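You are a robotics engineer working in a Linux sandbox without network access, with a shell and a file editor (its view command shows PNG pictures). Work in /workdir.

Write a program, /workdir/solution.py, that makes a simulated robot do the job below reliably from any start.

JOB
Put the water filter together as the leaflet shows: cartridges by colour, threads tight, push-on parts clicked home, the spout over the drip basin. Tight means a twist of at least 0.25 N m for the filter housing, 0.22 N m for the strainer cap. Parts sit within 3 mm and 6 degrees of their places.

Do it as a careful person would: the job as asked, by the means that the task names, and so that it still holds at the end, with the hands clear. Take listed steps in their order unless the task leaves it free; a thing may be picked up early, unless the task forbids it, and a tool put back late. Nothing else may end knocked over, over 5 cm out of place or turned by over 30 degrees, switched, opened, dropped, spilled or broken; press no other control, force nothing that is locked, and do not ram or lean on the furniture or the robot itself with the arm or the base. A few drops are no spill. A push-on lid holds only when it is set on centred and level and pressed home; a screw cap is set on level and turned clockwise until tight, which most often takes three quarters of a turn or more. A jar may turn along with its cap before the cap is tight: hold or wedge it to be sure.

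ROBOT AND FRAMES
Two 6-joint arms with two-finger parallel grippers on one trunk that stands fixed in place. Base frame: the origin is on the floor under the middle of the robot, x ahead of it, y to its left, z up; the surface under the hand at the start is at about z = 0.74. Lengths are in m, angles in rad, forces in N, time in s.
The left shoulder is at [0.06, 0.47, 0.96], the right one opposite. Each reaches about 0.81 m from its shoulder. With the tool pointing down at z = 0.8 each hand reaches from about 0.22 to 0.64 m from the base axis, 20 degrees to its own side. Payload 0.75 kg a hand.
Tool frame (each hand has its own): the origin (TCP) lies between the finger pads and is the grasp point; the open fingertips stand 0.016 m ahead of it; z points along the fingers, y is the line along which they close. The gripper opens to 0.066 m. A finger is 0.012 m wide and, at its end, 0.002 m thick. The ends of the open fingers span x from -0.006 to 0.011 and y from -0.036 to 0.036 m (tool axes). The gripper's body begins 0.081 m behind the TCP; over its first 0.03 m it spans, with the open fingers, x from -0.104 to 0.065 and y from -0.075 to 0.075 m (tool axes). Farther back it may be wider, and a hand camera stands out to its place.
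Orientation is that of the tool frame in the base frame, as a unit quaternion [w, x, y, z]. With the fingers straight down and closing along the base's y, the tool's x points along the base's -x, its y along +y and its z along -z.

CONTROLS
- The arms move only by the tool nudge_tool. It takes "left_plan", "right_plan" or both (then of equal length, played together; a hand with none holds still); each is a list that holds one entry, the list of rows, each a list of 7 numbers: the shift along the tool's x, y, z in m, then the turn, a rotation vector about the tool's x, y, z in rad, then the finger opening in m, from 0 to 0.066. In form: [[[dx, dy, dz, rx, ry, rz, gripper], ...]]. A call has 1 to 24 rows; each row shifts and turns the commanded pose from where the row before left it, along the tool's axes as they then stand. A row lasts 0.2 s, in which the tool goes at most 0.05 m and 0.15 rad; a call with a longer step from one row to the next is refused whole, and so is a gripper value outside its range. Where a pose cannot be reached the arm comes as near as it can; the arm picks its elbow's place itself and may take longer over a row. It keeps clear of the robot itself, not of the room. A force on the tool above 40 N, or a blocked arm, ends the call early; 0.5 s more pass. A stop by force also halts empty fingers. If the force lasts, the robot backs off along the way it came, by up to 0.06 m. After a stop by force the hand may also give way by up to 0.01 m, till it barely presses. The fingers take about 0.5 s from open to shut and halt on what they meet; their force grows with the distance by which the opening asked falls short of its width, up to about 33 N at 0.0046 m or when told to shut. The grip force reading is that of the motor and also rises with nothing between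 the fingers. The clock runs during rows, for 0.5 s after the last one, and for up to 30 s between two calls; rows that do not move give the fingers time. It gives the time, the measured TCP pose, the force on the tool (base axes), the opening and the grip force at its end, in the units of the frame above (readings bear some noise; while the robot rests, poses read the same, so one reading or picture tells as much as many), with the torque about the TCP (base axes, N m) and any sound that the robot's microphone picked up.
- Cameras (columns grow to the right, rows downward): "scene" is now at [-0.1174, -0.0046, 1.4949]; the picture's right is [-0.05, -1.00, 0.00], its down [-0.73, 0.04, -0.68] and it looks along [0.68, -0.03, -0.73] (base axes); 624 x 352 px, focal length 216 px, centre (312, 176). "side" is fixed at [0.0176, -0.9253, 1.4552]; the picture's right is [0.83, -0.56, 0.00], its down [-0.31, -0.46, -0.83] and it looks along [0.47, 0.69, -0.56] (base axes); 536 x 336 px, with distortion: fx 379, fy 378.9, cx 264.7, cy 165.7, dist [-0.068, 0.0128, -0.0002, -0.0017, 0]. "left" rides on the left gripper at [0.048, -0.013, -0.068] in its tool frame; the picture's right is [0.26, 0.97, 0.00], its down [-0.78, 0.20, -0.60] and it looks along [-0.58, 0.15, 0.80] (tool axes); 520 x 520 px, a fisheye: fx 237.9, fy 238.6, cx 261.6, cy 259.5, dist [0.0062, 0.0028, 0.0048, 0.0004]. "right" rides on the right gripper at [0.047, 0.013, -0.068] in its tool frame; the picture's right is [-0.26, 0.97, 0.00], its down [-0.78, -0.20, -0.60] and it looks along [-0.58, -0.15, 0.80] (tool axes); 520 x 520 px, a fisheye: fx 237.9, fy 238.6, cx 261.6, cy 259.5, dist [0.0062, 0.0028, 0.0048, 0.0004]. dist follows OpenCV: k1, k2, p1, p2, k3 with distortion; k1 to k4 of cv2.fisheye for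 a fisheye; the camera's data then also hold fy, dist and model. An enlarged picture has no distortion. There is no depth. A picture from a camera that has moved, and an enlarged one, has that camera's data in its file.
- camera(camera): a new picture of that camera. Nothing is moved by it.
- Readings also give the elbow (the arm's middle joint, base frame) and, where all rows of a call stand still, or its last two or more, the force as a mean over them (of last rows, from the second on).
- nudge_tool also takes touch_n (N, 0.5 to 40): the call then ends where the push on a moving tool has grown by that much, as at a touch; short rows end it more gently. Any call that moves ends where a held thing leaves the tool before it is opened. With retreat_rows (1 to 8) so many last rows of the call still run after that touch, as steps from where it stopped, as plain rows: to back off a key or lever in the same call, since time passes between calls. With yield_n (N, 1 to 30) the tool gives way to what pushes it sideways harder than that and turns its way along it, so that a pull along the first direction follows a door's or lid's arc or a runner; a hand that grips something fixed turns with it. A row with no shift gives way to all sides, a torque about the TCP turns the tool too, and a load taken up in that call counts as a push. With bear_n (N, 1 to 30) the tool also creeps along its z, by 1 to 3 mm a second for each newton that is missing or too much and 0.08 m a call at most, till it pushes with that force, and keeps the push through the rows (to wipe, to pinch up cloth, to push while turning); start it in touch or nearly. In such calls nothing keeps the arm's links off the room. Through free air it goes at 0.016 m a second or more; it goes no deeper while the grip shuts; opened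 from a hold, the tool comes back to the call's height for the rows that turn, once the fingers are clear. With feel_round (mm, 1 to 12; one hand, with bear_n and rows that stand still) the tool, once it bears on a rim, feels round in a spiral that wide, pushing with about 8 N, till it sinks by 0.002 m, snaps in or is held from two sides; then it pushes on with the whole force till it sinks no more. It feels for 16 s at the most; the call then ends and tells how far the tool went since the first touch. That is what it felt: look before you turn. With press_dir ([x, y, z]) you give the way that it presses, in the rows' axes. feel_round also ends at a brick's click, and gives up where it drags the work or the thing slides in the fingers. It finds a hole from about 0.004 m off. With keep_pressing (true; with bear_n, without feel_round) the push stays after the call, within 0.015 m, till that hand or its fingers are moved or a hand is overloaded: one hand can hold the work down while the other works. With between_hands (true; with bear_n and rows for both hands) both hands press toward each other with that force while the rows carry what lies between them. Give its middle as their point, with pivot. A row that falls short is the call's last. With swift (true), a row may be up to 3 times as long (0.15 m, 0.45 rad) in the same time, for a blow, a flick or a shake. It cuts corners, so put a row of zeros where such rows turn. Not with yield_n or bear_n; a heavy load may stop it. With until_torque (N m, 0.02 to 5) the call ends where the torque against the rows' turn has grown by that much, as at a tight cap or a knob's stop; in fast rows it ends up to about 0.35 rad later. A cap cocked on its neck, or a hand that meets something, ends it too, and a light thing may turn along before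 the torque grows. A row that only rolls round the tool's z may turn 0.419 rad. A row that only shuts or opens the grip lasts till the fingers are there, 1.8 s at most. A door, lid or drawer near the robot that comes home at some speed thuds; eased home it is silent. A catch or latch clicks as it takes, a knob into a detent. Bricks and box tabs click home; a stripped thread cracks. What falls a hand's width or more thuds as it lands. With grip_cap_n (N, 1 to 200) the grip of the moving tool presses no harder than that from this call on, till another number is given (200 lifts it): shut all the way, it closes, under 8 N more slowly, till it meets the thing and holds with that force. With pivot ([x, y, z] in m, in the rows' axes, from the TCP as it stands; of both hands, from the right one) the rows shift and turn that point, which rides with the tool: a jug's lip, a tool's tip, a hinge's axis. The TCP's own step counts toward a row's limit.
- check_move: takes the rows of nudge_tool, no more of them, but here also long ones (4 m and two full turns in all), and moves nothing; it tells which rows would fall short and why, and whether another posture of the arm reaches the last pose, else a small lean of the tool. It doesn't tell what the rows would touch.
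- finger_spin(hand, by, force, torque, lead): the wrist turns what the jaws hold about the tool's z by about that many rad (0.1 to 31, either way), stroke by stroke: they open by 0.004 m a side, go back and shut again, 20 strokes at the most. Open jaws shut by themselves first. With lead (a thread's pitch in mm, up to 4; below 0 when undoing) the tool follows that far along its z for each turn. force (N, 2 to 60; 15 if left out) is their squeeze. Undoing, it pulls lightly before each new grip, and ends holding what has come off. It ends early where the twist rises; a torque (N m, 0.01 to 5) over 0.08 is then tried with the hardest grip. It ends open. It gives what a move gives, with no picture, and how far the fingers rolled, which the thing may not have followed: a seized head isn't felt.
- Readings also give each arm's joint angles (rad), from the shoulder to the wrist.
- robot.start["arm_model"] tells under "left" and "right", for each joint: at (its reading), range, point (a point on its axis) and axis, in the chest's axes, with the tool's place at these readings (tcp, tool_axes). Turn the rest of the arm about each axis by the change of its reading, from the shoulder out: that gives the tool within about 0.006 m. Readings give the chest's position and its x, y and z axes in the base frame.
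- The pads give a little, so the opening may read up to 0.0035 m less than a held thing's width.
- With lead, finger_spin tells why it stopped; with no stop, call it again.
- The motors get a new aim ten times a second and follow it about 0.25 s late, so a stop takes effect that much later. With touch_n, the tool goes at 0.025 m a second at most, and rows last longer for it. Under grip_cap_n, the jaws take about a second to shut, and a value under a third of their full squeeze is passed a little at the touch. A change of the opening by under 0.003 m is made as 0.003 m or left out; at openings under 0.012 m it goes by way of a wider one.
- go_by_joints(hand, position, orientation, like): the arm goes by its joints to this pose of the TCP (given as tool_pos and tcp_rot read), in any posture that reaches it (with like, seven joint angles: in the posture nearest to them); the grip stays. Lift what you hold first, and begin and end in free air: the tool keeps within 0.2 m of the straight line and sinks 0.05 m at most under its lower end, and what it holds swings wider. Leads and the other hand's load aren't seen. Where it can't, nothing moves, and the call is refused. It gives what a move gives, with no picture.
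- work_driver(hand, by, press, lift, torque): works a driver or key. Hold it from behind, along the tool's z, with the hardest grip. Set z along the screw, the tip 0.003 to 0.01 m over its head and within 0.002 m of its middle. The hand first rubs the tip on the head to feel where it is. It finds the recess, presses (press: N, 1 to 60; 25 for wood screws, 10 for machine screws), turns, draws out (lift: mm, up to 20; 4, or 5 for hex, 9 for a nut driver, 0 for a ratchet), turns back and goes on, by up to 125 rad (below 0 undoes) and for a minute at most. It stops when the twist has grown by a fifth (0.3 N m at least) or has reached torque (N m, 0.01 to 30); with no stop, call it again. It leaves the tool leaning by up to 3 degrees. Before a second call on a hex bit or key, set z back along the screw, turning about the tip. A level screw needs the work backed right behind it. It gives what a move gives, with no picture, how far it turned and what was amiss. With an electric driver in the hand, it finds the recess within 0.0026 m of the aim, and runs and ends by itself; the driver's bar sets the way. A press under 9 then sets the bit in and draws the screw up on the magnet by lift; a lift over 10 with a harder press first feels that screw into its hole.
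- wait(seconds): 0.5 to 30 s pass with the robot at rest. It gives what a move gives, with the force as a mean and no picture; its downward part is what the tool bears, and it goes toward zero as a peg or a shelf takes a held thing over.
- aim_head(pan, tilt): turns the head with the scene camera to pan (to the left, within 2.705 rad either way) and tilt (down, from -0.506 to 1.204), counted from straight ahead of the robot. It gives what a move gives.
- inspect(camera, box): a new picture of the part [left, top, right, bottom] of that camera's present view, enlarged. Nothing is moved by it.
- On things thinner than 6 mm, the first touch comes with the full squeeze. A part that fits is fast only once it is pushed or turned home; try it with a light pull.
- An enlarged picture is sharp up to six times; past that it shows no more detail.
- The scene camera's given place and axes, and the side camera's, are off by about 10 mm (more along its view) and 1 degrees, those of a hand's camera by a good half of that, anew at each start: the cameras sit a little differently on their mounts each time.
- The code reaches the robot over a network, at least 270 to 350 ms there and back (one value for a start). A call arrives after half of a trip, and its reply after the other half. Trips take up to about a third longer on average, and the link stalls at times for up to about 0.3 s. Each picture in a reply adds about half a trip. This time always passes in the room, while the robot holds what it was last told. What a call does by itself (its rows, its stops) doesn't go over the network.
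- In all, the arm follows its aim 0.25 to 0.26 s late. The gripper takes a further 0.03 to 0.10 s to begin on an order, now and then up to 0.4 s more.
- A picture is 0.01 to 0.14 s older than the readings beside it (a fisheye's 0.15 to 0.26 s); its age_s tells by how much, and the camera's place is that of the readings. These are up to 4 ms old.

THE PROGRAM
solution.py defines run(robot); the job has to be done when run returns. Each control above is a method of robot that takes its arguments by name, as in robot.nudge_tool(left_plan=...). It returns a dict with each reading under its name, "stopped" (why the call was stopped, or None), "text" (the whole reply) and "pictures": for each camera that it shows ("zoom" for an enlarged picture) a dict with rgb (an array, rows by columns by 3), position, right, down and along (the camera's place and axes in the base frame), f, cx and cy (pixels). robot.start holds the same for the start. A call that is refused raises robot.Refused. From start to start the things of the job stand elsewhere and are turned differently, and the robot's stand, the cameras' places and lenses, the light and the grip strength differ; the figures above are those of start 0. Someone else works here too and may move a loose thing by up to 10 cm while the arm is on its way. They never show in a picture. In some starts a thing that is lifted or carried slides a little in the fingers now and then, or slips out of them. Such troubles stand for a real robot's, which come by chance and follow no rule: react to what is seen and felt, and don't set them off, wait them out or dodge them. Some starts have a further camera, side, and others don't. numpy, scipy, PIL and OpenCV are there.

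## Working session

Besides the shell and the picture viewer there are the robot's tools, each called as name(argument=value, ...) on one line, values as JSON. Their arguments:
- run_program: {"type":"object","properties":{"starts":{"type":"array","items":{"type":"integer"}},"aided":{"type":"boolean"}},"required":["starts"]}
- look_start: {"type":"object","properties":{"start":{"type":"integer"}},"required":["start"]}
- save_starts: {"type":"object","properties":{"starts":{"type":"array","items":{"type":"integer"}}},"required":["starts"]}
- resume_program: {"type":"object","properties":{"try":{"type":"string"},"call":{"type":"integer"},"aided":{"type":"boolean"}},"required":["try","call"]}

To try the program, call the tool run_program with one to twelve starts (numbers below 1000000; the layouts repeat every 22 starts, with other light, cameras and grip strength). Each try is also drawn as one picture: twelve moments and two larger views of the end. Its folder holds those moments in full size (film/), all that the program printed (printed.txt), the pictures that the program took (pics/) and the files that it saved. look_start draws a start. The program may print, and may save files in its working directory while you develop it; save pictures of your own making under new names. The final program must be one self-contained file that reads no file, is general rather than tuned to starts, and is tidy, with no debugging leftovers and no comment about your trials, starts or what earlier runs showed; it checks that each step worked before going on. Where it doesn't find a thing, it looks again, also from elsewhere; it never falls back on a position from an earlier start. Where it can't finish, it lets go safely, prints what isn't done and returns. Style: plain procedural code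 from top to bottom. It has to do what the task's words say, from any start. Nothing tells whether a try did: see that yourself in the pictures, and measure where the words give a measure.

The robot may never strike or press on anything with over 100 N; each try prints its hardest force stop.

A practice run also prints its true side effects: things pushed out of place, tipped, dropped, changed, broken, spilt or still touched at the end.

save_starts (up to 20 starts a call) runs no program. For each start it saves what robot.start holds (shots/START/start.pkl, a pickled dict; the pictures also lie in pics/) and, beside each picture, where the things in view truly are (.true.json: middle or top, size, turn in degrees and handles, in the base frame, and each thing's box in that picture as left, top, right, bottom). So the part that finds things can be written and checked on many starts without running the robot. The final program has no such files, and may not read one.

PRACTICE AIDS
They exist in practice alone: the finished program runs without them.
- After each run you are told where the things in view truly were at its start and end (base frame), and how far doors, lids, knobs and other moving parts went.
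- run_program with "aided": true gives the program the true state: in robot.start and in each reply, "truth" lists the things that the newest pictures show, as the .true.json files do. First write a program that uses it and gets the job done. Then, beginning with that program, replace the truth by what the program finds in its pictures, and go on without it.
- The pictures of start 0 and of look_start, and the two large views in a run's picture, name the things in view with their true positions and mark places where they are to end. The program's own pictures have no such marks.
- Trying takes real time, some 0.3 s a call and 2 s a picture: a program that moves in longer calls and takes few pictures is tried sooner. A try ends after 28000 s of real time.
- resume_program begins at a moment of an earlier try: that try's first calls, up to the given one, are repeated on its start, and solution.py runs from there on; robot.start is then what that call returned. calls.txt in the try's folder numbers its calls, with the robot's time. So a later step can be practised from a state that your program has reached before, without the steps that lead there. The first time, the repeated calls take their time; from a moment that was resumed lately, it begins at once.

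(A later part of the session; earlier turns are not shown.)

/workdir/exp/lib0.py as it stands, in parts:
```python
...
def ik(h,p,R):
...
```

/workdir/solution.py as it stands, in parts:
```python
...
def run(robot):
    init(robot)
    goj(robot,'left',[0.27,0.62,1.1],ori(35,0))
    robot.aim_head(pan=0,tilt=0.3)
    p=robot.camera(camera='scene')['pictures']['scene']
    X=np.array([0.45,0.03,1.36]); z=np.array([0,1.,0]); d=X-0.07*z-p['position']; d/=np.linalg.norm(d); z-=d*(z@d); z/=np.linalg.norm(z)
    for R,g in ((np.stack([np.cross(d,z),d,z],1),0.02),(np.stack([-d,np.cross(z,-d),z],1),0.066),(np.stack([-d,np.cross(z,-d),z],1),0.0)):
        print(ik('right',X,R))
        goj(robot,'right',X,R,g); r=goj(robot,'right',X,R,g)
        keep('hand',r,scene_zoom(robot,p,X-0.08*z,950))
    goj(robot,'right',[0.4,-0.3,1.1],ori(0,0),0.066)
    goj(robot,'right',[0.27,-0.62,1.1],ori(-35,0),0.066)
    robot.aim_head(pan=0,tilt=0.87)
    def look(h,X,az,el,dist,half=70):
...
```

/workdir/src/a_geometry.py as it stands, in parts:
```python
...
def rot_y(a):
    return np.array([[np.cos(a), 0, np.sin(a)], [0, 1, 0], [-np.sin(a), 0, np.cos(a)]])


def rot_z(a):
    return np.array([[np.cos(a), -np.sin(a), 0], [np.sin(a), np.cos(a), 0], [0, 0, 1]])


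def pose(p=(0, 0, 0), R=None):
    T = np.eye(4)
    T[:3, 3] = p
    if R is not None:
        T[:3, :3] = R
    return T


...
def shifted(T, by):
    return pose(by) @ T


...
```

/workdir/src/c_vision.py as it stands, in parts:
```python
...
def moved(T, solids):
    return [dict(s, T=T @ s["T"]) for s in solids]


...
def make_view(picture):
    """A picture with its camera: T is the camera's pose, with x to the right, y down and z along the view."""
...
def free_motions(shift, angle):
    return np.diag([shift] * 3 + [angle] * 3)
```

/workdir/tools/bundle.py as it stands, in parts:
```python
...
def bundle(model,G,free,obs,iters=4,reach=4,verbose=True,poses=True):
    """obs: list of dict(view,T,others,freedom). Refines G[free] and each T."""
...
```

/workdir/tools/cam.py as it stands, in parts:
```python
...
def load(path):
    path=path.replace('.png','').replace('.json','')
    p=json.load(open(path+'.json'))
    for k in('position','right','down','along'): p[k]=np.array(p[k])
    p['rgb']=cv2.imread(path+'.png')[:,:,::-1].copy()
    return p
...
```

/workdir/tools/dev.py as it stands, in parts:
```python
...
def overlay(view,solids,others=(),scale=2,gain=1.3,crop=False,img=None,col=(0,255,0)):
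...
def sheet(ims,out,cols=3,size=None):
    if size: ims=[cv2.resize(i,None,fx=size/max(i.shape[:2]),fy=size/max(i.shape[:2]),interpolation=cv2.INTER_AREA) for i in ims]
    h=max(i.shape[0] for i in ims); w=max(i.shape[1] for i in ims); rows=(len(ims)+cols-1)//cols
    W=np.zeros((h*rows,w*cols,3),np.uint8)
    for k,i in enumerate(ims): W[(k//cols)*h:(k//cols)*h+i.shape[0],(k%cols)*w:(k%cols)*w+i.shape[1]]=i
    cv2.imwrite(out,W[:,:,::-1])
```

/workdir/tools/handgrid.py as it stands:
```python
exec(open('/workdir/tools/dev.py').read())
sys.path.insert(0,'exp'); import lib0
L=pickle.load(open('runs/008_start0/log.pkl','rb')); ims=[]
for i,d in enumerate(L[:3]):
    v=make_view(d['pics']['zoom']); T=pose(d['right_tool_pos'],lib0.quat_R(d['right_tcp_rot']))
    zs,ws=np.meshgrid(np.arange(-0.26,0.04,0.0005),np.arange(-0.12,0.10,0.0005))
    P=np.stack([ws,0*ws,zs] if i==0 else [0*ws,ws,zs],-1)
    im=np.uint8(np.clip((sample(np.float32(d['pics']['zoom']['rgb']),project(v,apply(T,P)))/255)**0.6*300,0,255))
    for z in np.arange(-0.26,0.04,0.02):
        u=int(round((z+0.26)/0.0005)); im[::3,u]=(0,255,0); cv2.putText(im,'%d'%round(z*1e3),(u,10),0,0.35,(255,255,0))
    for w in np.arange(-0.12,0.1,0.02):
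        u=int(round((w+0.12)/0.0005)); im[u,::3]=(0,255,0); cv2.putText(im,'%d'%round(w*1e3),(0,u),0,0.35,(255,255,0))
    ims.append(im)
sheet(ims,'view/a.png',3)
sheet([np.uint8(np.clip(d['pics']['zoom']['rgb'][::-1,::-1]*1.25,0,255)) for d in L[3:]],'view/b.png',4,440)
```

View /workdir/view/a.png

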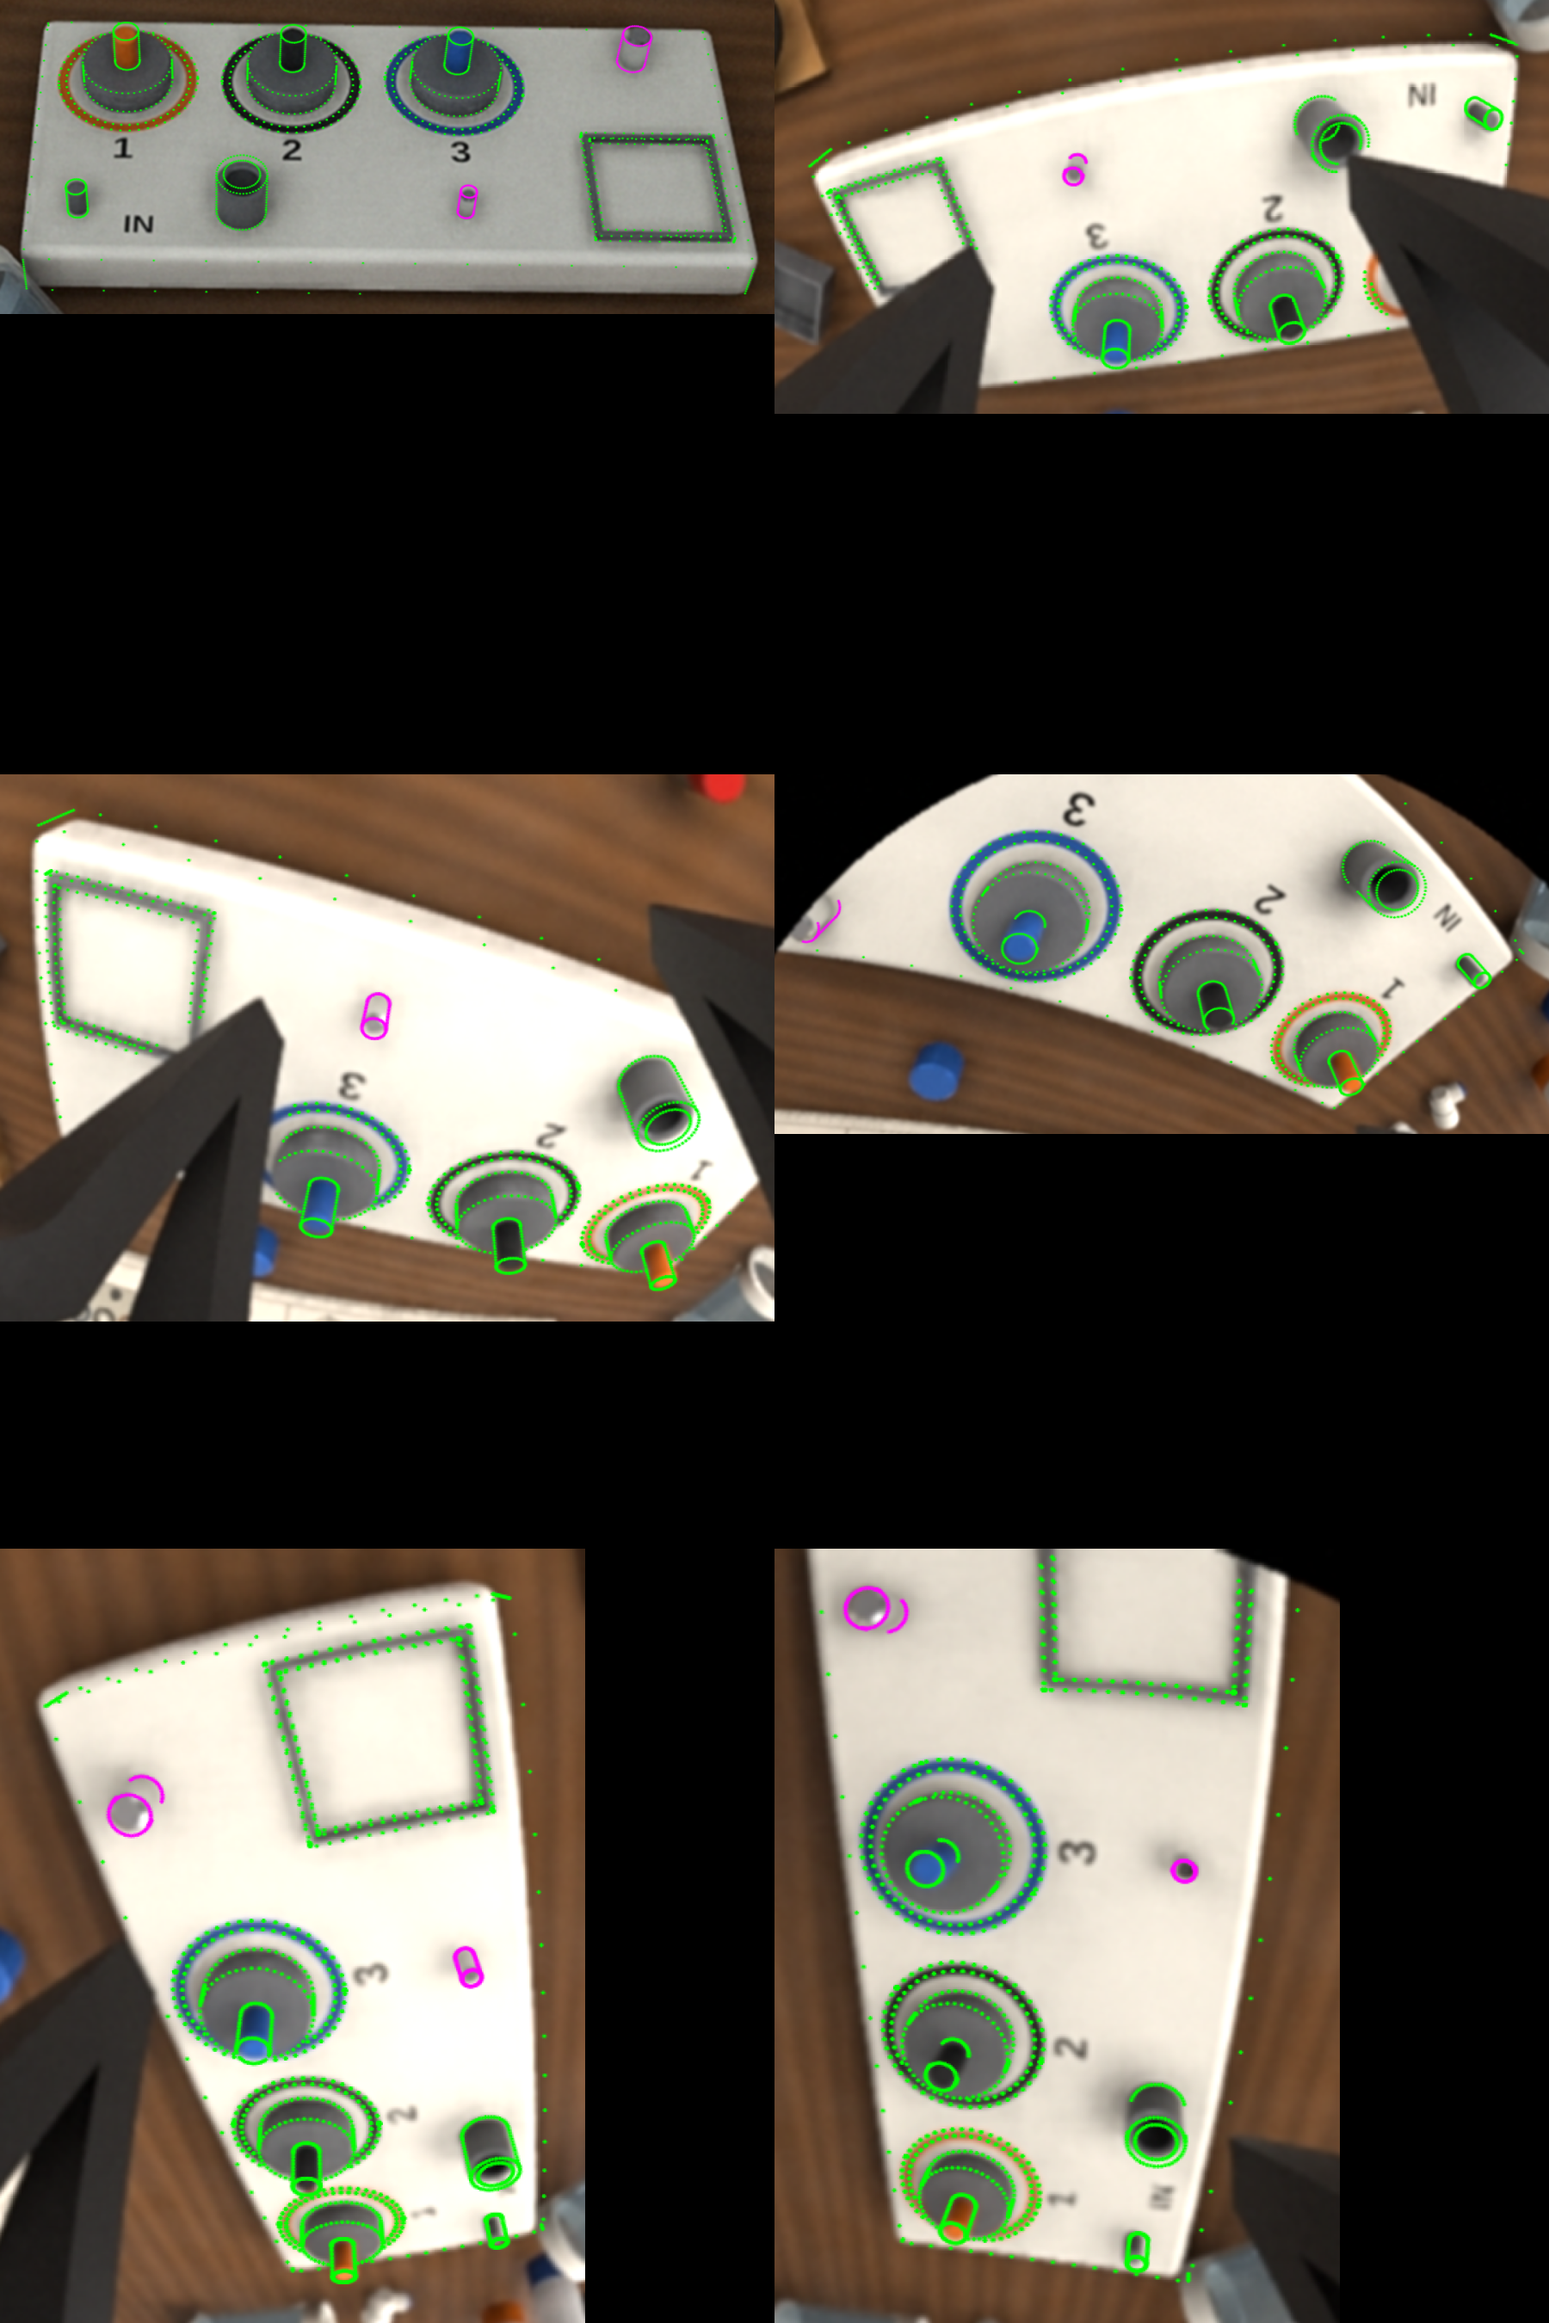

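View /workdir/view/b.png

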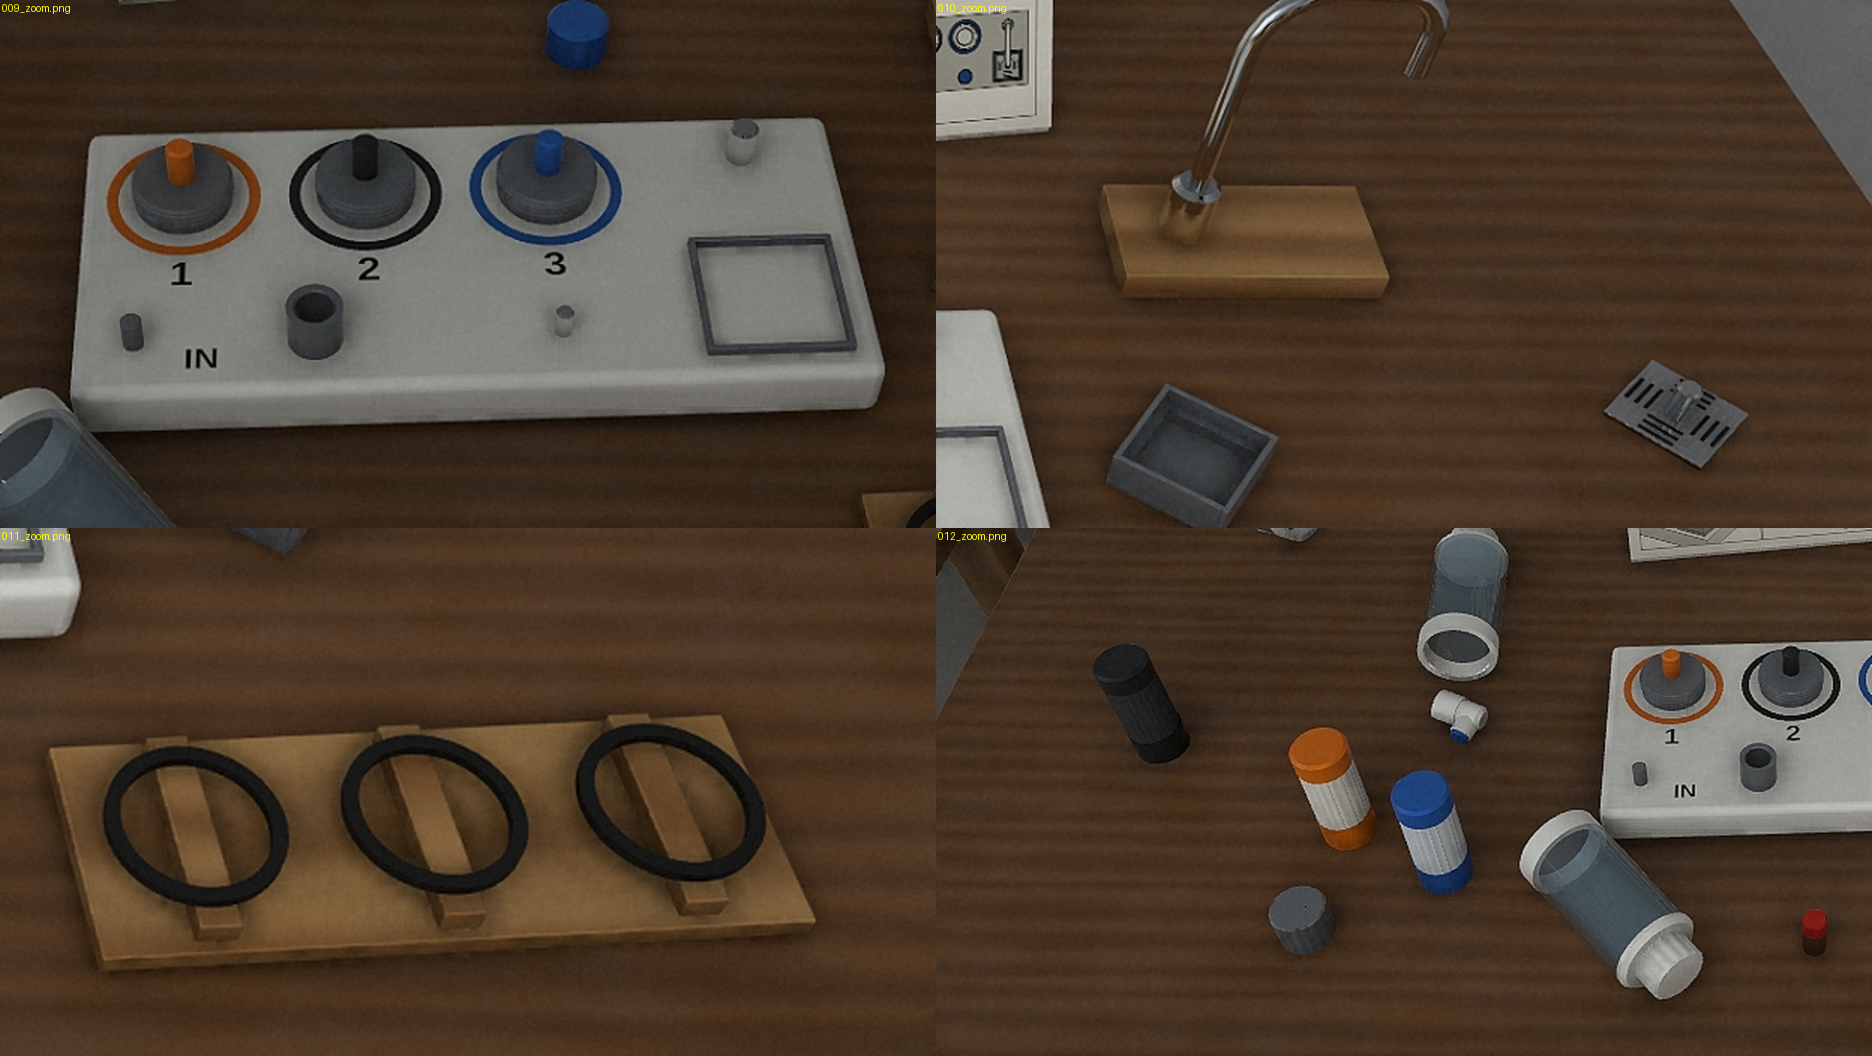

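```bash
cd /workdir; sed -i 's/X=np.array(\[0.45,0.03,1.36\])/X=np.array([0.42,0.0,1.28])/' solution.py; python3 - <<'EOF'
import sys; sys.path.insert(0,'/workdir/exp')
from lib0 import *
X=np.array([0.42,0.0,1.28]); z=np.array([0,1.,0]); d=X-0.07*z-np.array([-0.1,0,1.53]); d/=np.linalg.norm(d); z-=d*(z@d); z/=np.linalg.norm(z)
for R in (np.stack([np.cross(d,z),d,z],1),np.stack([-d,np.cross(z,-d),z],1)): print(ik('right',X,R),np.linalg.det(R))
EOF
```

```text
[0.6765 0.278  1.0972 1.3101 0.8195 2.3366] 1.0
[0.6765 0.278  1.0972 1.3101 0.8195 0.7658] 1.0
```

run_program(starts=[0])

```text
start 0: the program ran to its end; ended at 146 s after 68 calls; force stops 0; side effects: none; picture: runs/009_start0/film.png
truly, at the start (base frame, m): seal ring middle [0.36, -0.266, 0.759], turned -89.0 degrees; sediment cartridge middle [0.466, 0.286, 0.784], turned -164.0 degrees; seal ring middle [0.362, -0.344, 0.759], turned -89.0 degrees; carbon cartridge middle [0.547, 0.435, 0.784], turned -25.0 degrees; seal ring middle [0.363, -0.422, 0.759], turned -89.0 degrees; membrane cartridge middle [0.427, 0.216, 0.784], turned 93.0 degrees; gauze strainer middle [0.359, -0.028, 0.756], turned 110.0 degrees; drip basin middle [0.522, -0.328, 0.75], turned 51.0 degrees; drip grid middle [0.55, -0.577, 0.75], turned -49.0 degrees; filter housing middle [0.668, 0.228, 0.769], turned 2.0 degrees; filter housing middle [0.801, 0.436, 0.769], turned 69.0 degrees; filter housing middle [0.375, 0.097, 0.769], turned -141.0 degrees; strainer cap middle [0.384, 0.298, 0.754], turned 160.0 degrees; inlet elbow middle [0.557, 0.224, 0.75], turned -24.0 degrees; tap knob middle [0.69, -0.135, 0.751], turned 136.0 degrees; swan-neck spout middle [0.672, -0.402, 0.835], turned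 -2.0 degrees
truly, at the end (base frame, m): seal ring middle [0.36, -0.266, 0.759], turned -89.0 degrees; sediment cartridge middle [0.466, 0.286, 0.784], turned -164.0 degrees; seal ring middle [0.362, -0.344, 0.759], turned -89.0 degrees; carbon cartridge middle [0.547, 0.435, 0.784], turned -25.0 degrees; seal ring middle [0.363, -0.422, 0.759], turned -89.0 degrees; membrane cartridge middle [0.427, 0.216, 0.784], turned 93.0 degrees; gauze strainer middle [0.359, -0.028, 0.756], turned 110.0 degrees; drip basin middle [0.522, -0.328, 0.75], turned 51.0 degrees; drip grid middle [0.55, -0.577, 0.75], turned -49.0 degrees; filter housing middle [0.668, 0.228, 0.769], turned 2.0 degrees; filter housing middle [0.801, 0.436, 0.769], turned 69.0 degrees; filter housing middle [0.375, 0.097, 0.769], turned -141.0 degrees; strainer cap middle [0.384, 0.298, 0.754], turned 160.0 degrees; inlet elbow middle [0.557, 0.224, 0.75], turned -24.0 degrees; tap knob middle [0.69, -0.135, 0.751], turned 136.0 degrees; swan-neck spout middle [0.672, -0.402, 0.835], turned -2.0 degrees
[0.6756 0.2802 1.0925 1.3067 0.8247 2.3685]
[0.6756 0.2802 1.0925 1.3067 0.8247 0.7977]
[0.6756 0.2802 1.0925 1.3067 0.8247 0.7977]
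```

```bash
cd /workdir; sed -i 's/008_start0/009_start0/' tools/handgrid.py; rm -f view/a.png view/b.png; python3 tools/handgrid.py; ls view
```

```text
a.png
b.png
baseobs.pkl
```

View /workdir/view/a.png

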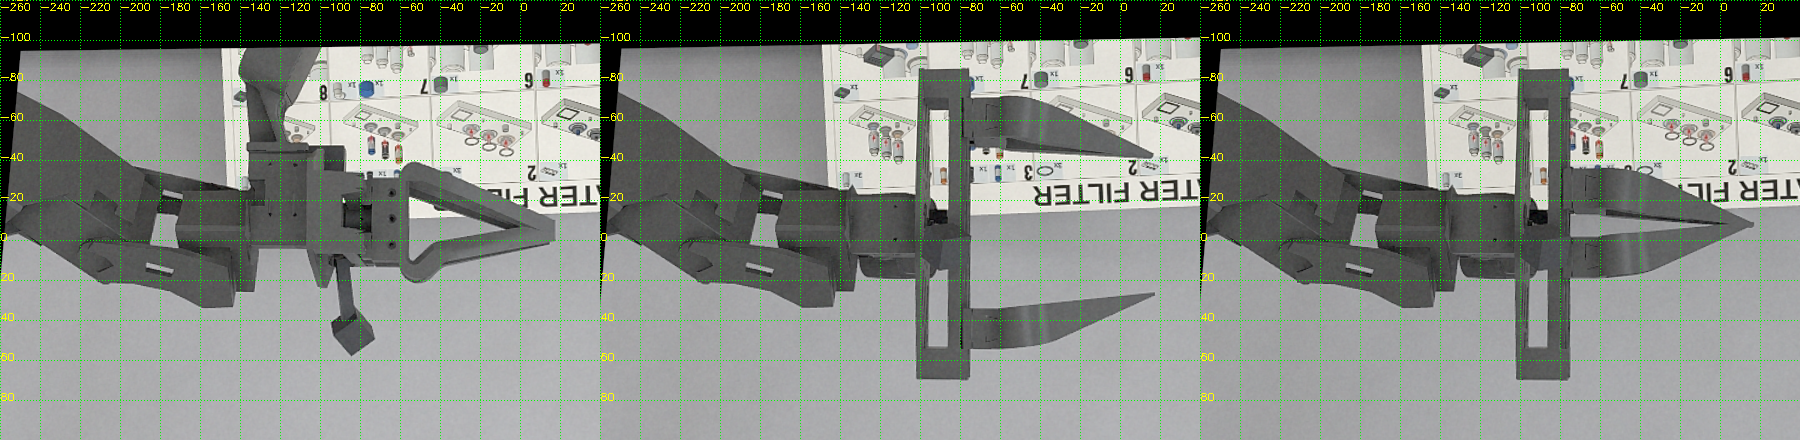

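View /workdir/view/b.png

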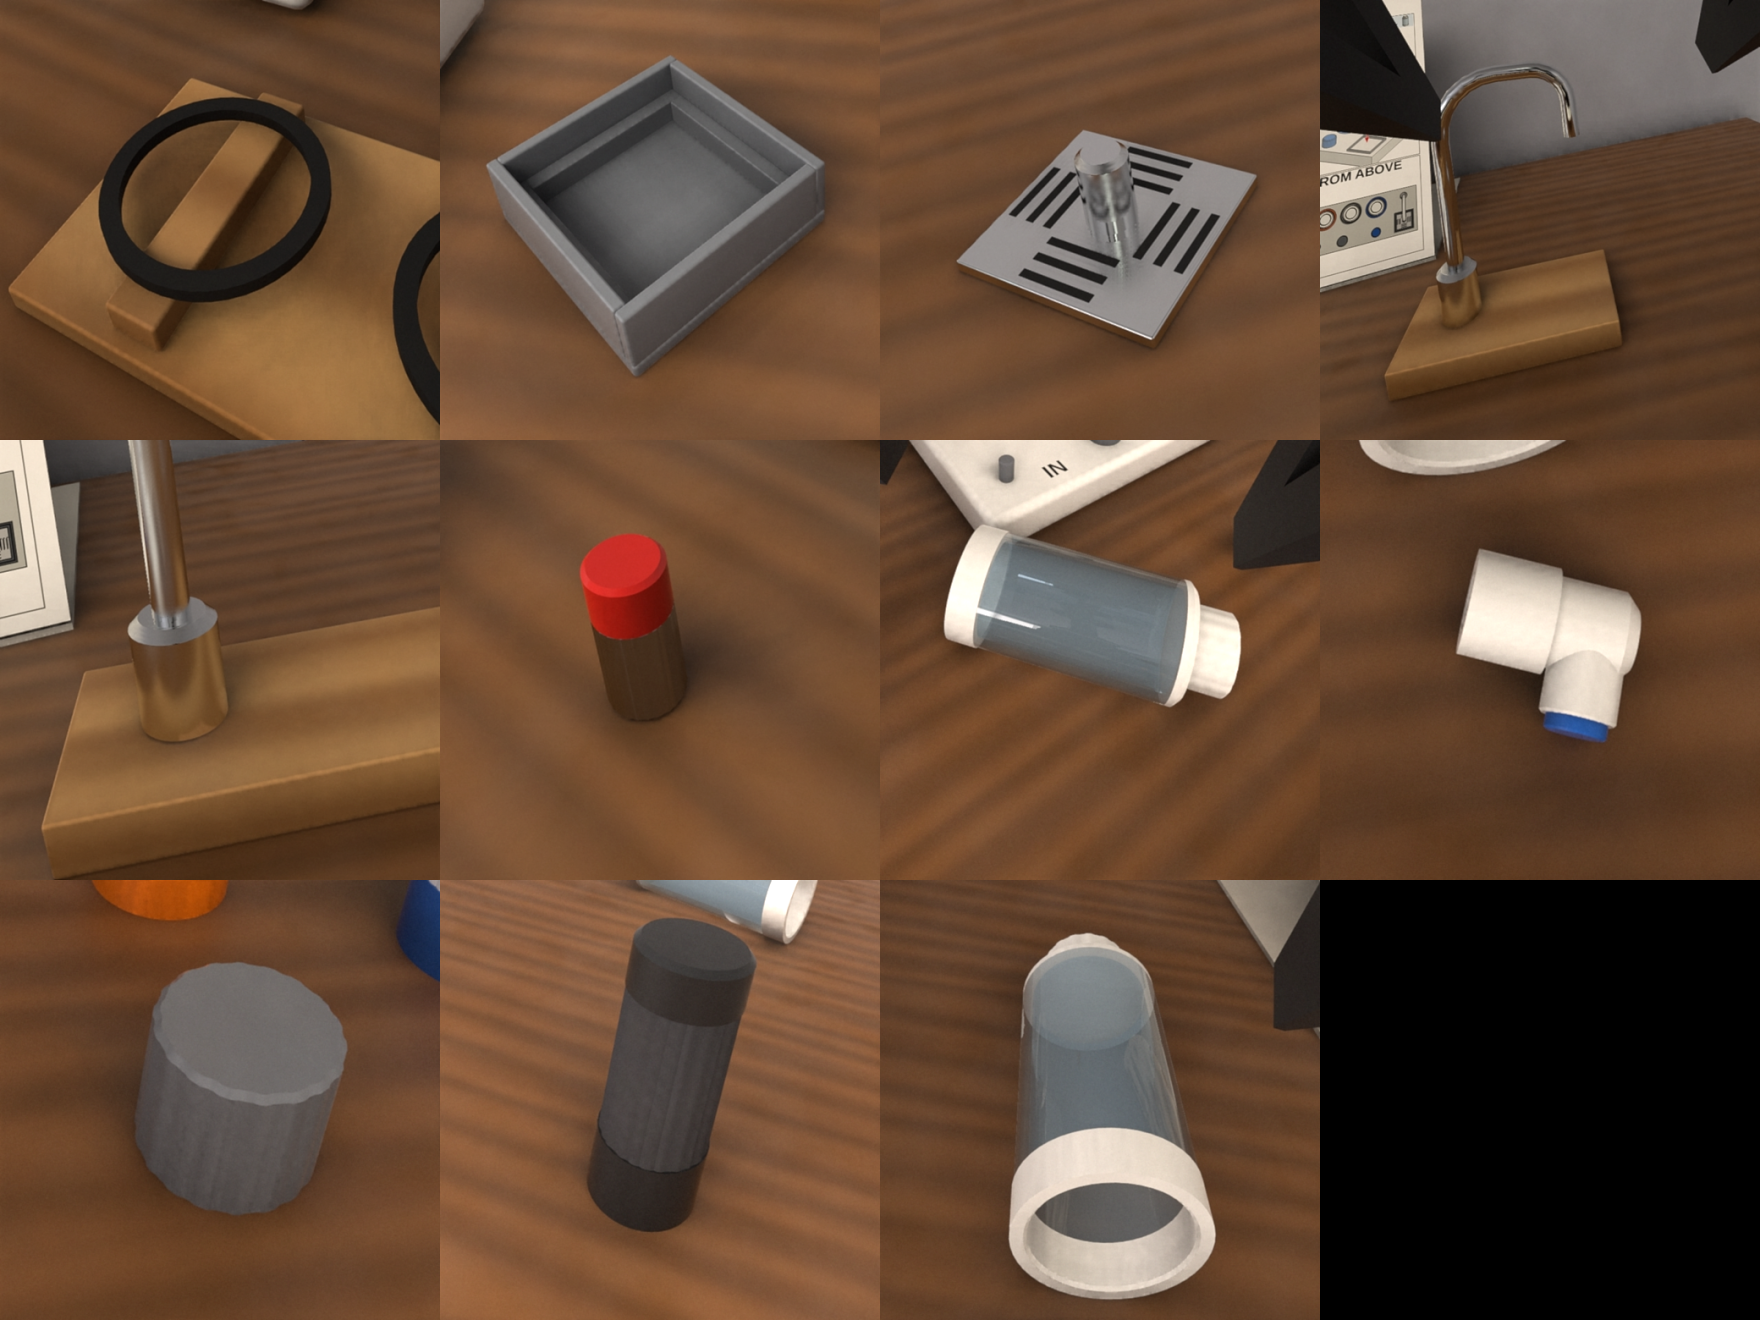

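```bash
cd /workdir
cat > tools/partfit.py <<'EOF'
exec(open('/workdir/tools/bundle.py').read())
L=pickle.load(open('runs/009_start0/log.pkl','rb'))[3:]
TABLE=[box(0.5,0.9,0.60,0.73,'table',(0.55,-0.05))]
def ringm(g): return [cyl(0.029,-0.002,0.002,'black',hole=g['ri']),box(g['bl'],g['bw'],-0.002-g['bh'],-0.002,'wood'),box(g['hx'],0.117,-0.019,-0.002-g['bh'],'wood',(0,g['cy']))]
def basinm(g): return [box(0.029,0.029,-0.01,0.01,'grey',hole=g['hi']),box(0.028,0.028,-0.01,g['ledge'],'grey',hole=g['li']),box(0.028,0.028,-0.01,-0.007,'grey')]
def gridm(g): return [box(0.025,0.025,-0.0105,-0.0105+g['t'],'white'),cyl(g['r'],-0.0105+g['t'],0.0105,'chrome')]
def gauzem(g): return [cyl(0.008,g['z'],g['top'],'red'),cyl(g['r'],-0.0165,g['z'],'gauze')]
def housem(g): return [cyl(0.029,-0.065,g['c'],'white',hole=g['ri']),cyl(g['rb'],g['c'],g['d0'],'clear',hole=g['ri']),cyl(g['rd'],g['d0'],g['d1'],'white'),cyl(g['rk'],g['d1'],0.065,'white')]
def elbowm(g):
    F=pose([0,0,g['zp']],rot_y(np.pi/2))
    return [cyl(0.011,-0.018,g['z1'],'white',hole=0.005),cyl(g['r2'],g['z1'],g['top'],'white'),cyl(g['rp'],0,g['lp'],'white',frame=F),cyl(g['rc'],g['lp'],g['lc'],'blue',frame=F)]
def capm(g): return [cyl(g['r'],-0.014,g['top'],'grey')]
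def cartm(g): return [cyl(0.018,-0.044,g['z0'],'black'),cyl(g['r'],g['z0'],g['z1'],'grey'),cyl(0.018,g['z1'],g['top'],'black')]
lie=lambda yaw,roll=0: rot_z(yaw*DEG)@rot_y(np.pi/2)@rot_z(roll*DEG)
jobs=[(ringm,dict(ri=0.025,bl=0.036,bw=0.006,bh=0.012,hx=0.042,cy=-0.078),[(0,pose([0.36,-0.266,0.759],rot_z(1*DEG)))]),
(basinm,dict(hi=0.026,li=0.023,ledge=0.002),[(1,pose([0.522,-0.328,0.75],rot_z(51*DEG)))]),
(gridm,dict(t=0.003,r=0.006),[(2,pose([0.55,-0.577,0.7505],rot_z(-49*DEG)))]),
(gauzem,dict(z=0.005,r=0.0077,top=0.016),[(5,pose([0.359,-0.028,0.7565]))]),
(housem,dict(c=-0.049,ri=0.024,rb=0.027,d0=0.042,d1=0.047,rd=0.028,rk=0.019),[(6,pose([0.375,0.097,0.769],lie(-141))),(10,pose([0.668,0.228,0.769],lie(2)))]),
(elbowm,dict(zp=0.009,z1=0.001,r2=0.0095,top=0.017,rp=0.008,lp=0.018,rc=0.0065,lc=0.021),[(7,pose([0.561,0.226,0.751],rot_z(-24*DEG-np.pi/2)@rot_y(96*DEG)@rot_z(-np.pi/2)))]),
(capm,dict(r=0.0175,top=0.013),[(8,pose([0.384,0.298,0.754]))]),
(cartm,dict(z0=-0.027,z1=0.027,r=0.017,top=0.043),[(9,pose([0.547,0.435,0.784]))])]
ims=[]
for model,G,seen in jobs:
    obs=[]
    for i,T in seen:
        v=make_view(L[i]['pics']['zoom']); best=None
        R=v['T'][:3,:3]
        for dx in(-0.012,0,0.012):
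          for dy in (-0.012,0,0.012):
            T0=shifted(T,R@[dx,dy,0])
            M,sh,n,_=fit([v],moved(T0,model(G)),TABLE,T0[:3,3],free_motions(0.006,0.03),reach=40,rounds=4)
            if best is None or sh*n>best[0]: best=(sh*n,M@T0)
        obs.append(dict(view=v,T=best[1],others=TABLE,freedom=free_motions(0.01,0.03)))
    print(model.__name__)
    bundle(model,G,[k for k in G if not(model is capm and k=='r')],obs,iters=5,reach=14,verbose=False); print({k:round(float(x),4) for k,x in G.items()},[round(o['share'],2) for o in obs])
    for o in obs: ims.append(overlay(o['view'],moved(o['T'],model(G)),TABLE,scale=1,crop=True)[::-1,::-1])
sheet(ims,'view/a.png',5,320)
EOF
python3 tools/partfit.py
```

```text
ringm
{'ri': 0.0241, 'bl': 0.0359, 'bw': 0.0066, 'bh': 0.0113, 'hx': 0.0416, 'cy': -0.0786} [np.float64(0.72)]
basinm
{'hi': 0.0261, 'li': 0.022, 'ledge': 0.0009} [np.float64(0.75)]
gridm
{'t': 0.0014, 'r': 0.0061} [np.float64(0.54)]
gauzem
{'z': 0.0061, 'r': 0.0081, 'top': 0.0164} [np.float64(0.71)]
housem
{'c': -0.0504, 'ri': 0.0241, 'rb': 0.0286, 'd0': 0.0396, 'd1': 0.0443, 'rd': 0.0285, 'rk': 0.019} [np.float64(0.77), np.float64(0.61)]
elbowm
{'zp': 0.009, 'z1': 0.0, 'r2': 0.0095, 'top': 0.0172, 'rp': 0.008, 'lp': 0.0176, 'rc': 0.0064, 'lc': 0.0206} [np.float64(0.72)]
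capm
{'r': 0.0175, 'top': 0.0128} [np.float64(0.61)]
cartm
{'z0': -0.0212, 'z1': 0.0305, 'r': 0.0173, 'top': 0.0449} [np.float64(0.54)]
```

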